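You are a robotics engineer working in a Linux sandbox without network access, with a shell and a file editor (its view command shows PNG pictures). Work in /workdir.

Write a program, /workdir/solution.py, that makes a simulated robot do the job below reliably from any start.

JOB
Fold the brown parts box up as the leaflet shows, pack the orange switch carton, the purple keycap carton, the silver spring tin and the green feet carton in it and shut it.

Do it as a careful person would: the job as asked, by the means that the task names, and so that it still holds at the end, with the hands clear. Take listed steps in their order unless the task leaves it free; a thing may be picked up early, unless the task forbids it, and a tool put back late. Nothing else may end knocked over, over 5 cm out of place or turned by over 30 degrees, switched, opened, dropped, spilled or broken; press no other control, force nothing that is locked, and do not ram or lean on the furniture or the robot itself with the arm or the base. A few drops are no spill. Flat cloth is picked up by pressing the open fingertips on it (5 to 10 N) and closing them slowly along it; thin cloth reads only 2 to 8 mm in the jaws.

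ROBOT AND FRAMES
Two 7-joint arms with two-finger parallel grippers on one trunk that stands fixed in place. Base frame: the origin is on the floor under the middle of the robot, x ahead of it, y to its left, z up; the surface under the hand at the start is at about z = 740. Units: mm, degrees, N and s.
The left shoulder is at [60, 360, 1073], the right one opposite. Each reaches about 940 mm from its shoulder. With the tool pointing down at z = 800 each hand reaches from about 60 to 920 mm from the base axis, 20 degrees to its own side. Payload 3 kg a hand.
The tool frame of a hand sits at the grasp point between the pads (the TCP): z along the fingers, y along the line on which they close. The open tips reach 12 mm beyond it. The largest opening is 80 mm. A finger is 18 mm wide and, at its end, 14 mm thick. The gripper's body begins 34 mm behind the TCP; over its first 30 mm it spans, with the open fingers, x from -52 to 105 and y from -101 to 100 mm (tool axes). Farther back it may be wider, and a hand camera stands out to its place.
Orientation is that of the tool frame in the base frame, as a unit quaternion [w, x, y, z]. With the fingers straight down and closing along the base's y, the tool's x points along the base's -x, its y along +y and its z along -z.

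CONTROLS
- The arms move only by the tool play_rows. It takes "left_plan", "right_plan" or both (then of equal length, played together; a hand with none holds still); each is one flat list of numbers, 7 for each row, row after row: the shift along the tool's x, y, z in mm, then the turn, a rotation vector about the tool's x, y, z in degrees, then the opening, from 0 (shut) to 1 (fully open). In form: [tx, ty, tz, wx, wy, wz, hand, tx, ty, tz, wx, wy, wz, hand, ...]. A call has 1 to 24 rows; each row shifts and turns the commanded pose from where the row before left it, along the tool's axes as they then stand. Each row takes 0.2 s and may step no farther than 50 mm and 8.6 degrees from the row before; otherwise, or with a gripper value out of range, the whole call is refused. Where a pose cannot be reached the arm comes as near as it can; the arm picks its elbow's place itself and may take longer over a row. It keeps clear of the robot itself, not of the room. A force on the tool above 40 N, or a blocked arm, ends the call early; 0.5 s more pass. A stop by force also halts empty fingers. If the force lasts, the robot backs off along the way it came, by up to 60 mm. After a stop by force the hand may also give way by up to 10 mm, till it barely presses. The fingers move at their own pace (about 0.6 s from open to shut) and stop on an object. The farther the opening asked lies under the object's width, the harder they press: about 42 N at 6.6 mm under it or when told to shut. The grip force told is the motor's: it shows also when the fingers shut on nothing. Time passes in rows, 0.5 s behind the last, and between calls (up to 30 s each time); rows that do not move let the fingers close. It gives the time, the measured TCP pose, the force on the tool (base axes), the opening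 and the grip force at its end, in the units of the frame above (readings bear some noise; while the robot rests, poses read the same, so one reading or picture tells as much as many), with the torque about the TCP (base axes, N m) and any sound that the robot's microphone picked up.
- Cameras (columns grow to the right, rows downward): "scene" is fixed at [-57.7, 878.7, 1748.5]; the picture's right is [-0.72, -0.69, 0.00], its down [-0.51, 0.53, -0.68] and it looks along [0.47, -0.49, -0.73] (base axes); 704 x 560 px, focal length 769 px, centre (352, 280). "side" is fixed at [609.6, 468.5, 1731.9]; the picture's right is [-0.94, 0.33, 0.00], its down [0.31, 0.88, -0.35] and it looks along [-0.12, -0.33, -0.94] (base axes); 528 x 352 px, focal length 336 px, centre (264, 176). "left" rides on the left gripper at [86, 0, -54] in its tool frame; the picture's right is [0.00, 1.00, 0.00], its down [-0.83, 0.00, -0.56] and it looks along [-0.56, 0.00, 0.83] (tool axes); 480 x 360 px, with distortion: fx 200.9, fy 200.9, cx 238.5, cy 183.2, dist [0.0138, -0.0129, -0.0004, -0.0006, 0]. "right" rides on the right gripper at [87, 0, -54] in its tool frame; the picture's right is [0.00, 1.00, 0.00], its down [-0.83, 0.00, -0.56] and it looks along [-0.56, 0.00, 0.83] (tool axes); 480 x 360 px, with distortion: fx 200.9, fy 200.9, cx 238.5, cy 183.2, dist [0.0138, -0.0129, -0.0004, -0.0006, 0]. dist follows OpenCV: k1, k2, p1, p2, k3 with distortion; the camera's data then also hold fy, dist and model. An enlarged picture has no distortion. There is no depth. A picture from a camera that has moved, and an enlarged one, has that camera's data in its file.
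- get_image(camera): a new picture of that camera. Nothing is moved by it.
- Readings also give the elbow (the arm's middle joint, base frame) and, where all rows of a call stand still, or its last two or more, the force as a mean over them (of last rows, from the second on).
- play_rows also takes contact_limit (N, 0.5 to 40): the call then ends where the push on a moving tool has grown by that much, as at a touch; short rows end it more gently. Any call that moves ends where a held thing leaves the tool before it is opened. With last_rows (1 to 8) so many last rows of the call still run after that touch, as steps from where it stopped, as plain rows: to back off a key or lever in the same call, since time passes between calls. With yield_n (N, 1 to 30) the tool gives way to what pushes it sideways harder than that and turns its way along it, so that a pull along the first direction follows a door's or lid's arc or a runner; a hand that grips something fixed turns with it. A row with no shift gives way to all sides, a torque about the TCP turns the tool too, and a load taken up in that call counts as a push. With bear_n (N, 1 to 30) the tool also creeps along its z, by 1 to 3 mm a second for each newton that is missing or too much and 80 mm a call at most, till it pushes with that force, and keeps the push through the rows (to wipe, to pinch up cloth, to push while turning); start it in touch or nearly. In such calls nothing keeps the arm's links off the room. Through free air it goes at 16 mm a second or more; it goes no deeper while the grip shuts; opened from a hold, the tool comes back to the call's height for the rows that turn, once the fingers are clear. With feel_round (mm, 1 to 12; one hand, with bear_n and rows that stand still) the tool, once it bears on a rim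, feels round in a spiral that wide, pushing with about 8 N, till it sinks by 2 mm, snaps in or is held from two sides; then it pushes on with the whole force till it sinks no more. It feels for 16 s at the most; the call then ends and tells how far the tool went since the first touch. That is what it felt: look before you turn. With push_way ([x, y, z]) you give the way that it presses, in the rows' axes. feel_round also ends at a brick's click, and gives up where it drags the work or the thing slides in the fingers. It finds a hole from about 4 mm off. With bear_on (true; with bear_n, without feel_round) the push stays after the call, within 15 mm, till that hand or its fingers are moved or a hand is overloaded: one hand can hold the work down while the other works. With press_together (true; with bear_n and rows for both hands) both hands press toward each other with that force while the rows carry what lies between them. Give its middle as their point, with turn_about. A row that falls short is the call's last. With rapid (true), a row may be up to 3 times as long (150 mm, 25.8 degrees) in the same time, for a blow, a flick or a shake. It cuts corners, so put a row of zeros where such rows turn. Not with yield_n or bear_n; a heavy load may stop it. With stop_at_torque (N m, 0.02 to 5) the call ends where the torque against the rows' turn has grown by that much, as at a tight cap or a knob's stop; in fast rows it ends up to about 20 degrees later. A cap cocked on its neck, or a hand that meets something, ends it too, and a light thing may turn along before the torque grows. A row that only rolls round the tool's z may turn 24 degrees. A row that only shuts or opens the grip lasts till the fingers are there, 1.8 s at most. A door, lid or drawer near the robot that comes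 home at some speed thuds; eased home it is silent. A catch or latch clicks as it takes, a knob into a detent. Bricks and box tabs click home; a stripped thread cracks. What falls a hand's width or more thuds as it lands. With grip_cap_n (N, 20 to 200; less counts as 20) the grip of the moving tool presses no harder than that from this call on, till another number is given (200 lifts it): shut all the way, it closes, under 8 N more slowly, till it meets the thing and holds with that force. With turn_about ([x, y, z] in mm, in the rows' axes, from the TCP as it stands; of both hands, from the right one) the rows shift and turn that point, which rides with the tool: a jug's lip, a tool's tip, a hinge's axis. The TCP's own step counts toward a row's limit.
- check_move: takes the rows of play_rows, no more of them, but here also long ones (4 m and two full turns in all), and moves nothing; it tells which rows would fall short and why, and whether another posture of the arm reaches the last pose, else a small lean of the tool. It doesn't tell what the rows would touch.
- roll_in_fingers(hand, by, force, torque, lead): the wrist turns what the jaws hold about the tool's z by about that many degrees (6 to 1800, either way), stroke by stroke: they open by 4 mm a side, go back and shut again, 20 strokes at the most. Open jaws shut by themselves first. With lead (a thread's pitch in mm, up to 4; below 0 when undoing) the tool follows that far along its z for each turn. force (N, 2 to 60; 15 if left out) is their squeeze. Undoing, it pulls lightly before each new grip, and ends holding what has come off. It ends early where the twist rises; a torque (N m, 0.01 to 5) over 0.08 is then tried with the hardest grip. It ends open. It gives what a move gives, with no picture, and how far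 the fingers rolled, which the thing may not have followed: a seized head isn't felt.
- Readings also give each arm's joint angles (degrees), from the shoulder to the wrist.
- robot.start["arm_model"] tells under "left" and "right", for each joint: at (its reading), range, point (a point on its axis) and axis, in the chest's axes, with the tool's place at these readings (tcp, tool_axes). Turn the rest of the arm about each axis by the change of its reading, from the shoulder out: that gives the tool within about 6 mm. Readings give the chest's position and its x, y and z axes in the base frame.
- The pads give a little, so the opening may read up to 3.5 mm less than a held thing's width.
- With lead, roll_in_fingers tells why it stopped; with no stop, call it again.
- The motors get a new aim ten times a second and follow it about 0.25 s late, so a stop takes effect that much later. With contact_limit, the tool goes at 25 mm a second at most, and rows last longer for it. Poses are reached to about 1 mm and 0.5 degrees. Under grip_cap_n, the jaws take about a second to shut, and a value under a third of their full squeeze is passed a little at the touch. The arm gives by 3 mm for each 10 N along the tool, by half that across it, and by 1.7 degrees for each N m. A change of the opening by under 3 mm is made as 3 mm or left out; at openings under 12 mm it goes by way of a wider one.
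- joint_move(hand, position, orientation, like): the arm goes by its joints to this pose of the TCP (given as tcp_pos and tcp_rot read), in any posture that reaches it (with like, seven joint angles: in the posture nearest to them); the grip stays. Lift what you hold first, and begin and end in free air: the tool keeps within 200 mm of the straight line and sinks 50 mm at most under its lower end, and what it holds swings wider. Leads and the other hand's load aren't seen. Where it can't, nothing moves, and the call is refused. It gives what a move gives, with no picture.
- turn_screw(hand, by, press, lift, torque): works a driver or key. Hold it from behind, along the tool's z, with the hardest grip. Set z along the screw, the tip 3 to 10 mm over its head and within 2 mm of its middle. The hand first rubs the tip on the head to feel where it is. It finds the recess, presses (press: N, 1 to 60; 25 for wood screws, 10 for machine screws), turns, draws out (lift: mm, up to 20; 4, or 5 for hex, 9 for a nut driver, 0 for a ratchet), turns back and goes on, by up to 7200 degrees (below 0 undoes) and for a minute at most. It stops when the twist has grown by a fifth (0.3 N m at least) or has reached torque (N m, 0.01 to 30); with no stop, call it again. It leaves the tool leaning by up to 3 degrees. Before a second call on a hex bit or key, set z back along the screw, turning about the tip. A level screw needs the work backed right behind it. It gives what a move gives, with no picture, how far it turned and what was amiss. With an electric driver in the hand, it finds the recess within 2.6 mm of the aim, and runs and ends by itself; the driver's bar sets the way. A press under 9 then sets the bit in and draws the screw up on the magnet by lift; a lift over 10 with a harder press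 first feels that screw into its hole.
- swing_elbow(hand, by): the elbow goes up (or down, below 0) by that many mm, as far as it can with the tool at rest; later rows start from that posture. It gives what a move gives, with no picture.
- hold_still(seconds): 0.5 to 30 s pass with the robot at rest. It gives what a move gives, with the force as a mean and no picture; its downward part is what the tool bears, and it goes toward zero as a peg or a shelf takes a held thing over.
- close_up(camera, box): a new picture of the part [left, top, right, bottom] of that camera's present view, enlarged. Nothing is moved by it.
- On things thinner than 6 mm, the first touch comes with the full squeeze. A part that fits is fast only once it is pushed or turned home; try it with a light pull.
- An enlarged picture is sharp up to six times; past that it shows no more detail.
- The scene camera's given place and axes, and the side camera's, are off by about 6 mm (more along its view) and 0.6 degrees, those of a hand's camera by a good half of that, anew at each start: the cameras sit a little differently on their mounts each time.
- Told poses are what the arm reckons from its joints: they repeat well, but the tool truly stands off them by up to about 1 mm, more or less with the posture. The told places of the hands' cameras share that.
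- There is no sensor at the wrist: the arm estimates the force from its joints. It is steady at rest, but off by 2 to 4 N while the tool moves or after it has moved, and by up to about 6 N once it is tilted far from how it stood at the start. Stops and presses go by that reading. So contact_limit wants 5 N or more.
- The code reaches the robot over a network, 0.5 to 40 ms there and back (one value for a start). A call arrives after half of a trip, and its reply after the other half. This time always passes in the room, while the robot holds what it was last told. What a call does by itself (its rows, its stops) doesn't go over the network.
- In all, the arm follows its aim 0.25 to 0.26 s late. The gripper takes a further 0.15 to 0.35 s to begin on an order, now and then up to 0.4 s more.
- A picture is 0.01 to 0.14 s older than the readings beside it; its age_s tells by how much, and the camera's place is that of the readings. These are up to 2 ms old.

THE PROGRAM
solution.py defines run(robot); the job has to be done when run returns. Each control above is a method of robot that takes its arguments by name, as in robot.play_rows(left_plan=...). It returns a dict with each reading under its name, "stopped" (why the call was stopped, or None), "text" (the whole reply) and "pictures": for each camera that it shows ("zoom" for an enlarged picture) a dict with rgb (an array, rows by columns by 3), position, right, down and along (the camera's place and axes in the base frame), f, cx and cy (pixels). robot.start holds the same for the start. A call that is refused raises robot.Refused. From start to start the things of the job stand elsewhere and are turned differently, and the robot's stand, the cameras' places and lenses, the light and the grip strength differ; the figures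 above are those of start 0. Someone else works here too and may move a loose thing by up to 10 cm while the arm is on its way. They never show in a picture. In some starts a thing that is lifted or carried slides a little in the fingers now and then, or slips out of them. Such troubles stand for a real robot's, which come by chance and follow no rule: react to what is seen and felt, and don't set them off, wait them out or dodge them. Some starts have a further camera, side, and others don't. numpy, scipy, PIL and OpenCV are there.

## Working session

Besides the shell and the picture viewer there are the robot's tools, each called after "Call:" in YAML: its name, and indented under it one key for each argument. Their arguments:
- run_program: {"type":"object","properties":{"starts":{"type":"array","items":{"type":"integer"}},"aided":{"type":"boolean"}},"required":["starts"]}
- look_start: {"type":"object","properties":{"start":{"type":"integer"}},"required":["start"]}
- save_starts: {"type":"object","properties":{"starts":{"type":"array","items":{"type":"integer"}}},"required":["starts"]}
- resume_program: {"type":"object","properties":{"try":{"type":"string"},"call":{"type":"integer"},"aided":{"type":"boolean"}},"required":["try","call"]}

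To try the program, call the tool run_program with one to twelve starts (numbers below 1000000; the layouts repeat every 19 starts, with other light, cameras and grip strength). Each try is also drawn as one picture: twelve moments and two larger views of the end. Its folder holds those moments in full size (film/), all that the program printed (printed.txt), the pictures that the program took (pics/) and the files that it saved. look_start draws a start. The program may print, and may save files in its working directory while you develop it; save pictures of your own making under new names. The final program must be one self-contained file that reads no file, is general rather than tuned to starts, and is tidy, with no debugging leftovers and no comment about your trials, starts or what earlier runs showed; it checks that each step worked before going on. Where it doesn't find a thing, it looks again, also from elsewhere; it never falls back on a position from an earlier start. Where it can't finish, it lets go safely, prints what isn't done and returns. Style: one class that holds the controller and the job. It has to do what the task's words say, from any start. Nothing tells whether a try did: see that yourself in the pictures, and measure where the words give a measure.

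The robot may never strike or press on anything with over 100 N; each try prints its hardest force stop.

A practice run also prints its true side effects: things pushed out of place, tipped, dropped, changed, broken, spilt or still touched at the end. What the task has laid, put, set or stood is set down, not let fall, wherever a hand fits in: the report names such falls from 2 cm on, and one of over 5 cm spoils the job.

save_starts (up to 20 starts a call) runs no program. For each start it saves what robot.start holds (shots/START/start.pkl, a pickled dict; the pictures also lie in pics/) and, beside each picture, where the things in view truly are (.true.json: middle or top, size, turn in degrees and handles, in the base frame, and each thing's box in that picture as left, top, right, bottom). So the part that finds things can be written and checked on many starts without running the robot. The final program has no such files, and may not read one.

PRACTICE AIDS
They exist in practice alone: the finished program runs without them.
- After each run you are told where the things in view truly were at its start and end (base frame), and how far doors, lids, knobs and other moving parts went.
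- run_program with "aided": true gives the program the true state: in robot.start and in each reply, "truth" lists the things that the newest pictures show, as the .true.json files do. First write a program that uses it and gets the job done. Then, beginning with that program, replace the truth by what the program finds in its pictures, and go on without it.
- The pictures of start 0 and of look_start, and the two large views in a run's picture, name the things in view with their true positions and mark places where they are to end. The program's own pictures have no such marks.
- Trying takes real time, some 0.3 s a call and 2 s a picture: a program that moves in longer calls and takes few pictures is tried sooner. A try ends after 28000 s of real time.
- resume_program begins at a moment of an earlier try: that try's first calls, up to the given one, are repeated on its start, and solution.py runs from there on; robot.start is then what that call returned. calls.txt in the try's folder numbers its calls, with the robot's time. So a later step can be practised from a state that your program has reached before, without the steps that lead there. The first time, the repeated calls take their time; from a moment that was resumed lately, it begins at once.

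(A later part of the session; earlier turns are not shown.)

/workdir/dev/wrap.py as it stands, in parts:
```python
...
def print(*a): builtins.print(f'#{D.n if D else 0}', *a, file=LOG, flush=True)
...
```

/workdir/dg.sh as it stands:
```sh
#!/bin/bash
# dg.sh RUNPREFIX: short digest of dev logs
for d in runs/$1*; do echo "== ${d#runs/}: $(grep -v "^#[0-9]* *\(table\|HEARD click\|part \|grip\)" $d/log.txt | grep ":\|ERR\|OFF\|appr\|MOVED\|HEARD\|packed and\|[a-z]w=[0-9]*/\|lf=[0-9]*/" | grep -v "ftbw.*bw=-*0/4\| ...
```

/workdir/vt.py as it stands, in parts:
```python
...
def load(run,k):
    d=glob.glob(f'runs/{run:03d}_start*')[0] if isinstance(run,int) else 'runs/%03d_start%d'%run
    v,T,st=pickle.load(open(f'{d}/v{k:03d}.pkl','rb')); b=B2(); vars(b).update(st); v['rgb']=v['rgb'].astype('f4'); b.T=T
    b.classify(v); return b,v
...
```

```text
truly, at the start (base frame, mm): brown parts box middle [526.0, 215.0, 741.0], turned -62.0 degrees; orange switch carton middle [463.0, -165.0, 754.0], turned 113.0 degrees; brown parts box inside top [528.0, 215.0, 743.0], turned -62.0 degrees; purple keycap carton middle [502.0, -50.0, 753.0], turned 106.0 degrees; silver spring tin middle [536.0, -144.0, 753.0], turned 110.0 degrees; green feet carton middle [429.0, -71.0, 753.0], turned 116.0 degrees; brown parts box back wall middle [603.0, 255.0, 741.0], turned to -0.0 degrees (shut 90.0, open 0.0); brown parts box front wall middle [450.0, 174.0, 741.0], turned to -0.0 degrees (shut 90.0, open 0.0); brown parts box right side middle [583.0, 108.0, 741.0], turned to 0.0 degrees (shut 90.0, open 0.0); brown parts box wall top middle [426.0, 161.0, 741.0], turned to -0.0 degrees (shut 90.0, open 0.0); brown parts box left side middle [469.0, 321.0, 741.0], turned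 to 0.0 degrees (shut 90.0, open 0.0); brown parts box right back ear middle [659.0, 148.0, 741.0], turned to 0.0 degrees (shut 90.0, open 0.0); brown parts box left back ear middle [545.0, 362.0, 741.0], turned to 0.0 degrees (shut 90.0, open 0.0); brown parts box right front ear middle [506.0, 67.0, 741.0], turned to -0.0 degrees (shut 90.0, open 0.0); brown parts box inner wall middle [402.0, 148.0, 741.0], turned to -0.0 degrees (shut 90.0, open 0.0); brown parts box lid middle [674.0, 293.0, 741.0], turned to -0.0 degrees (shut 90.0, open 0.0)
truly, at the end (base frame, mm): brown parts box middle [500.0, 155.0, 741.0], turned -25.0 degrees; orange switch carton middle [511.0, 179.0, 753.0], turned -25.0 degrees; purple keycap carton middle [490.0, 136.0, 752.0], turned 155.0 degrees; silver spring tin middle [556.0, 127.0, 752.0], turned 111.0 degrees; green feet carton middle [442.0, 182.0, 752.0], turned 65.0 degrees; brown parts box wall top middle [475.0, 101.0, 791.0], turned to 87.2 degrees (shut 90.0, open 0.0); brown parts box front wall middle [474.0, 98.0, 766.0], turned to 89.4 degrees (shut 90.0, open 0.0); brown parts box inner wall middle [477.0, 105.0, 767.0], turned to 91.9 degrees (shut 90.0, open 0.0); brown parts box lid flap middle [479.0, 109.0, 765.0], turned to 84.7 degrees (shut 90.0, open 0.0); brown parts box lid middle [503.0, 161.0, 788.0], turned to 95.0 degrees (shut 90.0, open 0.0); brown parts box right lid wing middle [585.0, 121.0, 770.0], turned to 91.0 degrees (shut 90.0, open 0.0); brown parts box right side middle [588.0, 114.0, 766.0], turned to 89.7 degrees (shut 90.0, open 0.0); blue order tray middle [483.0, -110.0, 746.0], turned 110.0 degrees; brown parts box left front ear middle [414.0, 129.0, 766.0], turned to 89.6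 degrees (shut 90.0, open 0.0); brown parts box left back ear middle [461.0, 236.0, 766.0], turned to 89.4 degrees (shut 90.0, open 0.0); brown parts box back wall middle [526.0, 212.0, 766.0], turned to 87.6 degrees (shut 90.0, open 0.0)
truly, parts that move: brown parts box back wall turns from 90 (shut) to 0 (open) degrees: -0 at the start, -1.1 to 90.9 on the way, 87.6 at the end; brown parts box front wall turns from 90 (shut) to 0 (open) degrees: -0 at the start, -0 to 91.1 on the way, 89.4 at the end; brown parts box right side turns from 90 (shut) to 0 (open) degrees: 0 at the start, 0 to 138.7 on the way, 89.7 at the end; brown parts box wall top turns from 90 (shut) to 0 (open) degrees: -0 at the start, -0 to 93.1 on the way, 87.2 at the end; brown parts box left side turns from 90 (shut) to 0 (open) degrees: 0 at the start, 0 to 139.6 on the way, 89.7 at the end; brown parts box right back ear turns from 90 (shut) to 0 (open) degrees: 0 at the start, -8.5 to 145.7 on the way, 89.4 at the end; brown parts box left back ear turns from 90 (shut) to 0 (open) degrees: 0 at the start, -10.5 to 145.2 on the way, 89.4 at the end; brown parts box right front ear turns from 90 (shut) to 0 (open) degrees: -0 at the start, -8.6 to 144.7 on the way, 89.6 at the end

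start 6020: the program ran to its end; ended at 972 s after 587 calls; force stops 0; side effects: none; picture: runs/149_start6020/film.png
truly, at the start (base frame, mm): brown parts box middle [435.0, 203.0, 741.0], turned -80.0 degrees; orange switch carton middle [447.0, -159.0, 754.0], turned 101.0 degrees; brown parts box inside top [436.0, 204.0, 743.0], turned -80.0 degrees; purple keycap carton middle [508.0, -54.0, 753.0], turned 94.0 degrees; silver spring tin middle [522.0, -153.0, 753.0], turned 98.0 degrees; green feet carton middle [432.0, -60.0, 753.0], turned 104.0 degrees; brown parts box left lid wing middle [584.0, 340.0, 741.0], turned to 0.0 degrees (shut 90.0, open 0.0); brown parts box lid middle [600.0, 231.0, 741.0], turned to -0.0 degrees (shut 90.0, open 0.0); brown parts box lid flap middle [675.0, 244.0, 741.0], turned to 0.0 degrees (shut 90.0, open 0.0); brown parts box left back ear middle [499.0, 337.0, 741.0], turned to 0.0 degrees (shut 90.0, open 0.0); brown parts box back wall middle [520.0, 218.0, 741.0], turned to -0.0 degrees (shut 90.0, open 0.0); brown parts box right lid wing middle [621.0, 123.0, 741.0], turned to 0.0 degrees (shut 90.0, open 0.0); brown parts box left side middle [415.0, 323.0, 741.0], turned to 0.0 degrees (shut 90.0, open 0.0); brown parts box right back ear middle [539.0, 98.0, 741.0], turned to 0.0 degrees (shut 90.0, open 0.0); parts box leaflet middle [896.0, 246.0, 873.0], turned -98.0 degrees; blue order tray middle [478.0, -109.0, 746.0], turned 98.0 degrees
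truly, at the end (base frame, mm): brown parts box middle [500.0, 148.0, 741.0], turned -24.0 degrees; orange switch carton middle [510.0, 171.0, 753.0], turned -24.0 degrees; brown parts box inside top [501.0, 150.0, 743.0], turned -24.0 degrees; purple keycap carton middle [491.0, 129.0, 752.0], turned 156.0 degrees; silver spring tin middle [558.0, 119.0, 752.0], turned 99.0 degrees; green feet carton middle [443.0, 173.0, 752.0], turned 66.0 degrees; brown parts box wall top middle [476.0, 95.0, 791.0], turned to 86.7 degrees (shut 90.0, open 0.0); brown parts box right front ear middle [538.0, 67.0, 766.0], turned to 89.6 degrees (shut 90.0, open 0.0); brown parts box front wall middle [475.0, 92.0, 766.0], turned to 89.4 degrees (shut 90.0, open 0.0); brown parts box inner wall middle [478.0, 98.0, 767.0], turned to 92.5 degrees (shut 90.0, open 0.0); brown parts box lid flap middle [480.0, 102.0, 766.0], turned to 85.2 degrees (shut 90.0, open 0.0); brown parts box lid middle [503.0, 154.0, 788.0], turned to 94.5 degrees (shut 90.0, open 0.0); brown parts box right lid wing middle [586.0, 115.0, 770.0], turned to 90.2 degrees (shut 90.0, open 0.0); brown parts box right side middle [588.0, 109.0, 766.0], turned to 89.6 degrees (shut 90.0, open 0.0); blue order tray middle [478.0, -109.0, 746.0], turned 98.0 degrees; brown parts box left back ear middle [460.0, 230.0, 766.0], turned to 89.5 degrees (shut 90.0, open 0.0)
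truly, parts that move: brown parts box left lid wing turns from 90 (shut) to 0 (open) degrees: 0 at the start, 0 to 153.2 on the way, 90 at the end; brown parts box lid turns from 90 (shut) to 0 (open) degrees: -0 at the start, -0.5 to 94.5 on the way, 94.5 at the end; brown parts box lid flap turns from 90 (shut) to 0 (open) degrees: 0 at the start, 0 to 113.8 on the way, 85.2 at the end; brown parts box left back ear turns from 90 (shut) to 0 (open) degrees: 0 at the start, -11.2 to 145.6 on the way, 89.5 at the end; brown parts box back wall turns from 90 (shut) to 0 (open) degrees: -0 at the start, -1 to 90.6 on the way, 87.6 at the end; brown parts box right lid wing turns from 90 (shut) to 0 (open) degrees: 0 at the start, 0 to 153.5 on the way, 90.2 at the end; brown parts box left side turns from 90 (shut) to 0 (open) degrees: 0 at the start, 0 to 140 on the way, 89.6 at the end; brown parts box right back ear turns from 90 (shut) to 0 (open) degrees: 0 at the start, -7.2 to 145.5 on the way, 89.6 at the end
```

```bash
cd /workdir; ./dg.sh 149
```

```text
== 149_start6005: #407 v60 rtrlw [456,181,-89]  rlw=91/102|#589 v108 ltlo [499,149,-24]  bw=13/88 lid=94 lf=85|#589 The box is folded, packed and shut.|
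== 149_start6008: #272   OFF l rock [ 1.4  2.1 11. ] 4.5|#300 v48 ftbw [500,148,-27]  bw=20/43|#369   OFF r pin [ 0.8  1.3 14.2] 0.3|#426 v64 rtrlw [456,181,-90]  rlw=91/97|#607 v112 ltlo [501,151,-24]  bw=15/88 lid=94 lf=86|#607 The box is folded, packed and shut.|
== 149_start6009: #30   OFF r pin [ 1.2  0.5 14.6] 0.3|#52   OFF r pin [ 1.3  0.8 14.7] 0.2|#352   OFF r pin [ 0.2  0.8 14.4] 0.1|#409 v60 rtrlw [481,179,-90]  rlw=90/96|#483 MOVED purple [ 675. -257.  753.] [ 653. -236.  753.] -21.0 0|#483 pack the purple keycap carton: the purple keycap carton has moved|#611 v114 ltlo [536,149,-25]  bw=15/88 lid=94 lf=86|#611 The box is folded, packed and shut.|
== 149_start6010: #364 v56 rtllw [473,178,-90]  llw=90/98|#590 v108 ltlo [528,148,-24]  bw=14/88 lid=95/89 lf=85/90|#590 The box is folded, packed and shut.|
== 149_start6011: #363 v56 rtllw [455,182,-90]  llw=90/95|#407 v60 rtrlw [456,181,-90]  rlw=90/95|#588 v108 ltlo [501,148,-24]  bw=15/88 lid=94 lf=86|#588 The box is folded, packed and shut.|
== 149_start6013: #364 v56 rtllw [456,180,-90]  llw=92/99|#590 v108 ltlo [499,148,-24]  bw=14/88 lid=95/89 lf=84/90|#590 The box is folded, packed and shut.|
== 149_start6014: #364 v56 rtllw [454,180,-90]  llw=91/99|#589 v108 ltlo [500,149,-24]  bw=14/88 lid=95/89 lf=85/90|#589 The box is folded, packed and shut.|
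== 149_start6015: #362 v56 rtllw [455,180,-90]  llw=91/98|#587 v108 ltlo [498,149,-24]  bw=15/88 lid=94/89 lf=86|#587 The box is folded, packed and shut.|
== 149_start6018: #407 v60 rtrlw [456,195,-90]  rlw=91/97|#459 pack the orange switch carton: stopped in row 4 (right hand): the held thing left the tool; the commanded pose is now the mea|#616 v114 ltlo [500,156,-24]  bw=15/88 lid=95 lf=85/90|#616 The box is folded, packed and shut.|
== 149_start6020: #406 v60 rtrlw [454,185,-90]  rlw=91/96|#587 v108 ltlo [499,148,-24]  bw=14/88 lid=94 lf=85|#587 The box is folded, packed and shut.|
```

```bash
cd /workdir; cat > tmp/wt.py <<'EOF'
import sys,glob,pickle
for d in sorted(glob.glob(f'runs/{sys.argv[1]}*'))[:int(sys.argv[2])]:
    out=[]; last=None
    for f in sorted(glob.glob(d+'/v[0-9]*.pkl')):
        T=pickle.load(open(f,'rb'))[1]
        w=T.get('wall top',{}).get('now',0)
        if w>60 and (last is None or abs(w-last)>0.45): out.append(f"v{f[-7:-4]}:{w:.1f}"); last=w
    print(d[5:], *out)
EOF
python3 tmp/wt.py 149 6; python3 tmp/wt.py 130 4; grep "ltfw\|stbip\|ftbw\|ftf\|stt\|rt.lw" runs/149_start6014/log.txt | cut -c1-60; python3 tr.py 149_start6014 425 440 | cut -c1-150; python3 tr.py 130_start6006 425 445 | grep "pin\|wait" | cut -c1-150
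```

```text
149_start6005 v035:84.0 v039:83.2 v051:82.2 v063:81.2 v067:87.9
149_start6008 v035:81.2 v039:79.9 v055:78.7 v067:77.9 v071:86.4
149_start6009 v035:82.0 v039:80.7 v051:80.0 v063:79.1 v067:88.4
149_start6010 v035:83.5 v039:82.5 v051:81.4 v063:80.7 v067:87.4
149_start6011 v035:80.6 v039:79.3 v051:77.8 v063:76.7 v067:87.1
149_start6013 v035:84.3 v039:83.2 v051:81.7 v063:80.9 v067:88.5
130_start6004 v035:88.8 v039:87.7 v047:86.5 v051:85.6 v063:84.7 v067:88.9
130_start6005 v035:83.2 v039:82.1 v047:81.2 v051:80.5 v063:79.8 v067:89.5 v117:87.7
130_start6006 v035:81.4 v039:80.0 v047:79.0 v051:78.0 v063:77.2 v067:86.5
130_start6007 v035:83.1 v039:82.3 v047:81.6 v051:80.9 v067:88.9
#81 v16 stbip [490,201,-90]  rs=81
#246 v36 ltfw [492,198,-91]  fw=29/90 wt=83 iw=96 ls=89 rs=8
#263 v40 stbip [500,151,-26]  fw=90
#282 v44 ftbw [498,151,-26]  bw=-0/43
#303 v48 ftf [499,151,-26]  bw=42/16 lf=67
#320 v52 stbip [456,179,-90]  bw=16
#364 v56 rtllw [454,180,-90]  llw=91/99
#408 v60 rtrlw [455,179,-90]  rlw=90
#425 v64 stbip [499,151,-25] 
#441 v68 stt [500,150,-25]  wt=87 iw=93
#425 take_posture joint_move
#426 stand_aside l6 [-229 374 218] lag[0.5 -0.9 -0.3] w80.0 F[1 2 -3]
#427 hover r6 [-0 -50 103] lag[0.4 0.3 0.2] w80.0 F[2 -1 -2]
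#430 pin r2 [-0 -50 55] lag[-0.2 0.5 -0.1] w80.0 F[1 -1 -1]
#431 pin r5 [-0 -50 50] lag[-0 0.8 2.6] w80.0 F[0 -3 4]
#432 pin r5 [-0 -50 42] lag[-0 1.5 10.5] w80.0 F[-2 -7 20]
#433 pin r1 [-0 -50 41] lag[0 1.6 11.5] w80.0 F[-2 -7 21]
#434 wait hold_still
#435 unpin r6 [-0 -50 57] lag[0.2 0.6 -0.3] w80.0 F[0 -1 -2]
#436 rise r1 [-0 -50 76] lag[-0 0 -0.4] w80.0 F[0 1 -0]
#437 look l7 [-79 214 218] lag[0.3 0.4 -0.1] w80.0 F[1 2 -2] r7 [79 -124 218] lag[-0.6 0.3 0] w80.0 F[-1 1 -1]
#440 take_posture joint_move
#431 pin r2 [0 -51 55] lag[-0 -0.4 0.6] w80.0 F[-1 -0 2]
#432 pin r5 [0 -51 50] lag[0.1 0.2 2.9] w80.0 F[0 -2 7]
#433 pin r5 [0 -51 42] lag[0.1 0.7 10.4] w80.0 F[-1 -5 22]
#434 pin r1 [0 -51 41] lag[0.2 0.8 11.4] w80.0 F[-2 -6 24]
#435 wait hold_still
#436 unpin r6 [0 -51 57] lag[0.2 0 0.1] w80.0 F[-1 -0 1]
```

```bash
cd /workdir && ls && wc -l src/*.py && cat src/a_head.py src/b_motion.py
```

```text
__pycache__
b.sh
dev
dg.sh
dry.py
ed.py
geo.py
l1.sh
l2.sh
lg.sh
m.sh
pics
r.sh
runs
shots
solution.py
solution_102.py
solution_105.py
solution_113.py
src
src_backup_090
src_backup_101
src_backup_105
src_backup_113
src_backup_130
src_backup_148
st.py
st.sh
start0
t.py
tmp
tools_montage.py
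topview.py
tr.py
v_tmp.py
vt.py
zm.py
  186 src/a_head.py
  184 src/b_motion.py
  300 src/c_vision.py
  154 src/d_watch.py
  456 src/e_fold.py
  154 src/f_pack.py
  101 src/g_shut.py
 1535 total
"""Fold the brown parts box, pack the four parts in it and shut it.

The hand cameras find the box by fitting a jointed model of the blank to its outline. The same fit
tells after each step how far each panel stands, so a step is repeated until it is seen to be done.

Box frame: origin on the table under the middle of the floor, X along the long wall, Y toward the lid.
A pose is (TCP position, tool axes as columns, opening in mm). Lengths are in mm, angles in degrees.
"""
import itertools
from collections import namedtuple
from contextlib import contextmanager, suppress
from functools import partial

import cv2
import numpy as np
from scipy.ndimage import binary_dilation, binary_opening, distance_transform_edt, gaussian_filter
from scipy.optimize import minimize
from scipy.spatial.transform import Rotation

X, Y, Z = np.eye(3)
HANDS = {'left': 1, 'right': -1}
TABLE = 740.0
CARD = 3.0
OPEN = 80.0
TIP = 12.0  # the fingertips, beyond the TCP
WRIST = 207.0  # the wrist, behind the TCP
FOREARM = 310.0  # the point behind the TCP that the arm's swing follows


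def vec(*values):
    return np.array(values, float)


def other(hand):
    return 'right' if hand == 'left' else 'left'


def circle(angle):
    return vec(np.cos(np.radians(angle)), np.sin(np.radians(angle)))


def heading(azimuth):
    return vec(*circle(azimuth), 0)


def wrap(angle, middle=0):
    return (angle - middle + 180) % 360 + middle - 180


def rot(axis, angle=1.0):
    return cv2.Rodrigues(np.radians(angle) * np.asarray(axis, float))[0]


def rotvec(R):
    return np.degrees(Rotation.from_matrix(R).as_rotvec())


def tool(camera, toward=0, lean=0):
    """Fingers down, the camera at the azimuth `camera`, the body leaning to the azimuth `toward`."""
    return rot(heading(toward + 90), lean) @ rot(Z, camera) @ np.diag([1.0, -1, -1])


def tip(point, R, opening, x=0.0, y=0.0):
    """The pose that puts the spot (x, y) of the fingertips' plane at `point`."""
    return np.asarray(point, float) - R @ vec(x, y, TIP), R, opening


def pad(point, R, opening, finger):
    """The pose that puts the pad's end of the finger at the azimuth `finger` at `point`."""
    return tip(point, R, opening, y=np.sign(R[:, 1] @ heading(finger)) * opening / 2)


def against(point, normal, R):
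    """The pose in which the shut fingertips touch the card at `point` from the side `normal`."""
    corners = np.array([(x, y, 0) for x in (-8.5, 8.5) for y in (-13, 13)]) @ R.T
    return tip(point + normal * (CARD / 2 - 0.4 - (corners @ normal).min()), R, 0)


def shifted(pose, by, opening=None):
    return pose[0] + by, pose[1], pose[2] if opening is None else opening


def row(start, end):
    """The row of a plan that leads from one pose to the next."""
    (p, R, _), (q, S, opening) = start, end
    return [float(v) for v in (*(q - p) @ R, *rotvec(R.T @ S), opening / OPEN)]


def prism(outline, bottom, top):
    return np.array([(x, y, z) for z in (bottom, top) for x, y in outline], float)


def block(xs, ys, zs):
    return np.array(list(itertools.product(xs, ys, zs)), float)


def blank():
    """For each panel: its parent, a point of its crease, the azimuth it points to, its corners."""
    def strip(x0, y0, x1, y1):
        return [(-x0, y0), (x0, y0), (x1, y1), (-x1, y1)]

    panels = {
        'floor': (None, (0, 0), 0, strip(96.5, -61.5, 96.5, 61.5)),
        'front wall': ('floor', (0, -61.5), 270, strip(96.5, -61.5, 96.5, -110.8)),
        'wall top': ('front wall', (0, -110.8), 270, strip(93, -110.8, 93, -117.5)),
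        'inner wall': ('wall top', (0, -117.5), 270, strip(93.3, -117.5, 91, -163)),
        'back wall': ('floor', (0, 61.5), 90, strip(96.5, 61.5, 96.5, 110.5)),
        'lid': ('back wall', (0, 110.5), 90, strip(92, 110.5, 92, 223.5)),
        'lid flap': ('lid', (0, 223.5), 90, strip(87.6, 223.5, 76, 264.2))}
    for side, s in (('left', -1), ('right', 1)):
        half = {
            'side': ('floor', (96.5, 0), 90 - 90 * s, [(96.5, -58), (145.4, -58), (145.4, 58), (96.5, 58)]),
            'tab': ('inner wall', (53, -163), 270, [(36, -163), (70, -163), (69, -165.8), (37, -165.8)]),
            'front ear': (f'{side} side', (121, -58), 270,
                          [(98.5, -58), (143.7, -58), (143.7, -97.5), (133.5, -116.8), (98.5, -116.8)]),
            'back ear': (f'{side} side', (121, 58), 90,
                         [(98.5, 58), (143.7, 58), (143.7, 95), (133.8, 114), (98.5, 114)]),
            'lid wing': ('lid', (92, 167), 90 - 90 * s,
                         [(92, 115.8), (106.5, 123), (119, 137), (133, 161), (133, 201.2), (92, 217.2)])}
        for name, (parent, (x, y), azimuth, outline) in half.items():
            panels[f'{side} {name}'] = parent, (s * x, y), azimuth, [(s * x, y) for x, y in outline]
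    return {name: (parent, vec(*crease, CARD / 2), azimuth, prism(outline, 0, CARD))
            for name, (parent, crease, azimuth, outline) in panels.items()}


def gripper(opening):
    """The blocks that enclose a hand, in its tool frame."""
    fingers = [block((-x, x), (s * opening / 2, s * (opening / 2 + y)), z)
               for s in (-1, 1) for x, y, z in ((9, 14, (-6, TIP)), (11, 26, (-34, -6)))]
    return fingers + [block((-21, 21), (-101, 101), (-112, -34))]


PANELS = blank()
CREASES = [name for name in PANELS if name != 'floor' and 'tab' not in name]
LOCKED = {'front wall': 89.5, 'wall top': 80, 'inner wall': 99, 'left side': 89, 'right side': 89,
          'left front ear': 89.5, 'right front ear': 89.5}

# size: along the tool's x, between the fingers, height; hues: the colour's range; place and turn: in the box
Part = namedtuple('Part', 'size hues place turn')
PARTS = {'orange switch carton': Part((76, 38, 20), (-15, 42), (0, 25), 180),
         'purple keycap carton': Part((40, 62, 19), (248, 300), (0, -21), 270),
         'silver spring tin': Part((42, 42, 18), None, (63.5, -2), 0),
         'green feet carton': Part((36, 44, 18), (70, 170), (-63, 0), 180)}


def body(name, middle, R):
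    """The corners of a part, those of its top last."""
    (length, width, height), hues, *_ = PARTS[name]
    if hues:
        outline = list(itertools.product((-length / 2, length / 2), (-width / 2, width / 2)))
    else:
        outline = [width / 2 * circle(azimuth) for azimuth in range(0, 360, 20)]
    return prism(outline, -height / 2, height / 2) @ R.T + middle


def top_face(name, x, y, yaw, level=TABLE + CARD):
    """The corners of the top of a part that lies flat, which is well lit wherever it lies."""
    return np.split(body(name, vec(x, y, level + PARTS[name].size[2] / 2), rot(Z, yaw)), 2)[1]


class Role(namedtuple('Role', 'name worker camera slant y')):
    """How a side or a wing is raised: by which hand, turned which way, the other hand's slant, and at which Y."""

    @property
    def crease(self):
        return vec(PANELS[self.name][1][0], self.y, 0)

    @property
    def sign(self):
        return np.sign(self.crease[0])

    @property
    def outward(self):
        return PANELS[self.name][2]

    @property
    def length(self):
        return 49.2 if 'side' in self.name else 40.7


class Setback(Exception):
    """A step did not go as planned and may be tried again."""


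class Impasse(Exception):
    """The job cannot be finished."""


class BoxPacker:
    def __init__(self, robot):
        self.robot = robot
        self.readings = dict(robot.start)
        self.aim = {hand: self.measured(hand) for hand in HANDS}
        self.clicks = 0
        self.mount = {hand: np.zeros(6) for hand in HANDS}
        self.white = {}
        self.edge, self.leaflet = 200, 925
        self.tray = self.tray_middle = None
        self.tried = []
        self.untouched = True
        self.box = None
        self.angle = dict.fromkeys(CREASES, 0.0)
        self.locked = ()
        self.packed = set()
        self.seen = {}
        self.missed = []

    # ---------------------------------------------------------------- moving

    def call(self, control, **arguments):
        try:
            reply = getattr(self.robot, control)(**arguments)
        except self.robot.Refused as why:
            raise Setback(f'{control} was refused: {why}') from None
        self.readings.update(reply)
        self.clicks += str(reply.get('heard')).count('click')
        return reply

    def wait(self, seconds):
        self.call('hold_still', seconds=seconds)

    def measured(self, hand):
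        w, *xyz = self.readings[f'{hand}_tcp_rot']
        return (vec(*self.readings[f'{hand}_tcp_pos']), Rotation.from_quat([*xyz, w]).as_matrix(),
                float(np.clip(self.readings[f'{hand}_gripper_width'], 0, OPEN)))

    def width(self, hand):
        return self.measured(hand)[2]

    def lag(self, hand):
        """How far the hand stands off its aim, in box axes: the arm gives to what pushes it."""
        return rot(Z, -self.box[2]) @ (self.measured(hand)[0] - self.aim[hand][0])

    def force(self, hand):
        return rot(Z, -self.box[2]) @ vec(*self.readings[f'{hand}_wrist_force'])

    def resync(self, hand):
        self.aim[hand] = *self.measured(hand)[:2], self.aim[hand][2]

    def at(self, point, box=None):
        x, y, yaw = self.box if box is None else box
        return vec(x, y, TABLE) + np.asarray(point, float) @ rot(Z, yaw).T

    def to_base(self, pose, box=None):
        return self.at(pose[0], box), rot(Z, (self.box if box is None else box)[2]) @ pose[1], pose[2]

    def to_box(self, pose):
        back = rot(Z, -self.box[2])
        return back @ (pose[0] - self.at((0, 0, 0))), back @ pose[1], pose[2]

    def play(self, ways, step=45.0, may_lose=False, may_touch=False, **options):
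        """Take each hand through its base-frame poses, in rows of at most `step`."""
        stations = {}
        for hand, way in ways.items():
            stations[hand] = []
            for (p, R, _), (q, S, opening) in zip([self.aim[hand], *way], way):
                turn = rotvec(R.T @ S)
                n = int(max(np.linalg.norm(q - p) / step, np.linalg.norm(turn) / 8.3, 1e-3) + 0.9999)
                stations[hand] += [(p + (q - p) * k / n, R @ rot(turn, k / n), opening) for k in range(1, n + 1)]
        total = max(map(len, stations.values()))
        done = 0
        while done < total:
            plans = {}
            for hand, way in stations.items():
                plans[f'{hand}_plan'] = plan = []
                for k in range(done, min(done + 24, total)):
                    station = way[min(k, len(way) - 1)]
                    plan += row(self.aim[hand], station)
                    self.aim[hand] = station
            reply = self.call('play_rows', **plans, **options)
            notes = [f'{key} {reply[key]}' for key in reply if 'out of reach' in key or 'leant on' in key]
            trouble = reply['stopped'] or ', '.join(notes)
            if not trouble:
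                done += 24
                continue
            for hand in ways:
                self.resync(hand)
            if may_touch and 'as much as was asked' in trouble:
                return
            if not (may_lose and 'left the tool' in trouble):
                raise Setback(trouble)
            done += next(int(word) for word in trouble.split() if word.isdigit())

    def move(self, hand, poses, step=45.0, **options):
        """Take one hand through box-frame poses."""
        self.play({hand: [self.to_base(pose) for pose in poses]}, step, **options)

    def nudge(self, hand, by=(0, 0, 0), opening=None, step=45.0, **options):
        self.play({hand: [shifted(self.aim[hand], vec(*by), opening)]}, step, **options)

    @staticmethod
    def bearing(hand, point):
        """The distance and the azimuth of a point from the hand's shoulder."""
        x, y = point[0] - 60, point[1] - 360 * HANDS[hand]
        return np.hypot(x, y), np.degrees(np.arctan2(y, x))

    def wrist(self, hand, pose):
        """A base-frame pose as the camera's azimuth, the lean and the wrist's roll from its mid-range."""
        point, R, _ = pose
        axis = np.cross(-Z, R[:, 2])
        lean = axis / max(np.linalg.norm(axis), 1e-9) * np.degrees(np.arccos(np.clip(-R[2, 2], -1, 1)))
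        x, y, _ = rot(-lean) @ R[:, 0]
        middle = self.bearing(hand, point - FOREARM * R[:, 2])[1] + 180 - 45 * HANDS[hand]
        azimuth = wrap(np.degrees(np.arctan2(y, x)), middle)
        return azimuth, lean, azimuth - middle

    def route(self, hand, here, pose, height):
        """Poses that rise to `height` and cross over to above a base-frame pose, rolling the way the wrist can."""
        a, b = (vec(*p[:2], max(p[2], TABLE + height)) for p in (here[0], pose[0]))
        (azimuth0, lean0, _), (azimuth1, lean1, _) = self.wrist(hand, here), self.wrist(hand, pose)
        turn = abs(azimuth1 - azimuth0) + np.linalg.norm(lean1 - lean0)
        rows = int(max(np.linalg.norm(b - a) / 44, turn / 8)) + 1
        way = [(a, here[1], here[2])] if a[2] > here[0][2] + 1 else []
        for t in np.linspace(0, 1, rows + 1)[1:]:
            R = rot(lean0 + (lean1 - lean0) * t) @ tool(azimuth0 + (azimuth1 - azimuth0) * t)
            way.append((a + (b - a) * t, R, pose[2]))
        return way

    def travel(self, goals, height=88):
        """Take hands that stand in free air over base-frame poses."""
        for hand in goals:
            if np.linalg.norm(self.measured(hand)[0] - self.aim[hand][0]) > 2.5:
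                self.resync(hand)
        self.play({hand: self.route(hand, self.aim[hand], pose, height) for hand, pose in goals.items()})

    def can_play(self, moves):
        """Whether the robot could take its hands, one at a time, through these (hand, box-frame pose)."""
        here = dict(self.aim)
        plans = {hand: [] for hand in HANDS}
        for hand, pose in moves:
            way = self.route(hand, here[hand], self.to_base(pose), 0)
            for station in [way[len(way) // 2]] * (len(way) > 8) + way[-1:]:
                plans[hand] += row(here[hand], station)
                plans[other(hand)] += row(here[other(hand)], here[other(hand)])
                here[hand] = station
        reply = self.call('check_move', left_plan=plans['left'], right_plan=plans['right'])
        return not any('fall short' in key for key in reply)

    def hover(self, hand, pose, height=88):
        """Go over a box-frame pose."""
        self.travel({hand: self.to_base(pose)}, height)

    def rise(self, hand, height=88):
        self.nudge(hand, Z * max(0, TABLE + height - self.aim[hand][0][2]))

    def take_posture(self, hand, pose, joints):
        """Take the arm to a base-frame pose in free air, in the posture nearest to these joint angles."""
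        point, R, _ = pose
        *xyz, w = Rotation.from_matrix(R).as_quat().tolist()
        reply = self.call('joint_move', hand=hand, position=point.tolist(), orientation=[w, *xyz], like=joints.tolist())
        self.aim[hand] = point, R, self.aim[hand][2]
        if reply['stopped']:
            self.resync(hand)
            raise Setback(reply['stopped'])

    def settle(self, hand, pose):
        """Take the arm to a base-frame pose in its plain posture, with the elbow up."""
        side = HANDS[hand]
        swing = -side * self.bearing(hand, pose[0] - FOREARM * pose[1][:, 2])[1]
        self.take_posture(hand, pose, vec(swing, 10, 0, 115, 0, 60, side * self.wrist(hand, pose)[2] - 45))

    def settle_arms(self):
        for hand in HANDS:
            self.settle(hand, self.aim[hand])

    def spread_elbows(self, swing):
        """Swing both elbows out, which keeps the wrists apart where the hands work side by side."""
        for hand in HANDS:
            joints = vec(*self.readings[f'{hand}_joint angles'])
            self.take_posture(hand, self.aim[hand], joints + (swing - joints[2]) * vec(-1, 0, 1, 0, 0, 0, 0))
```

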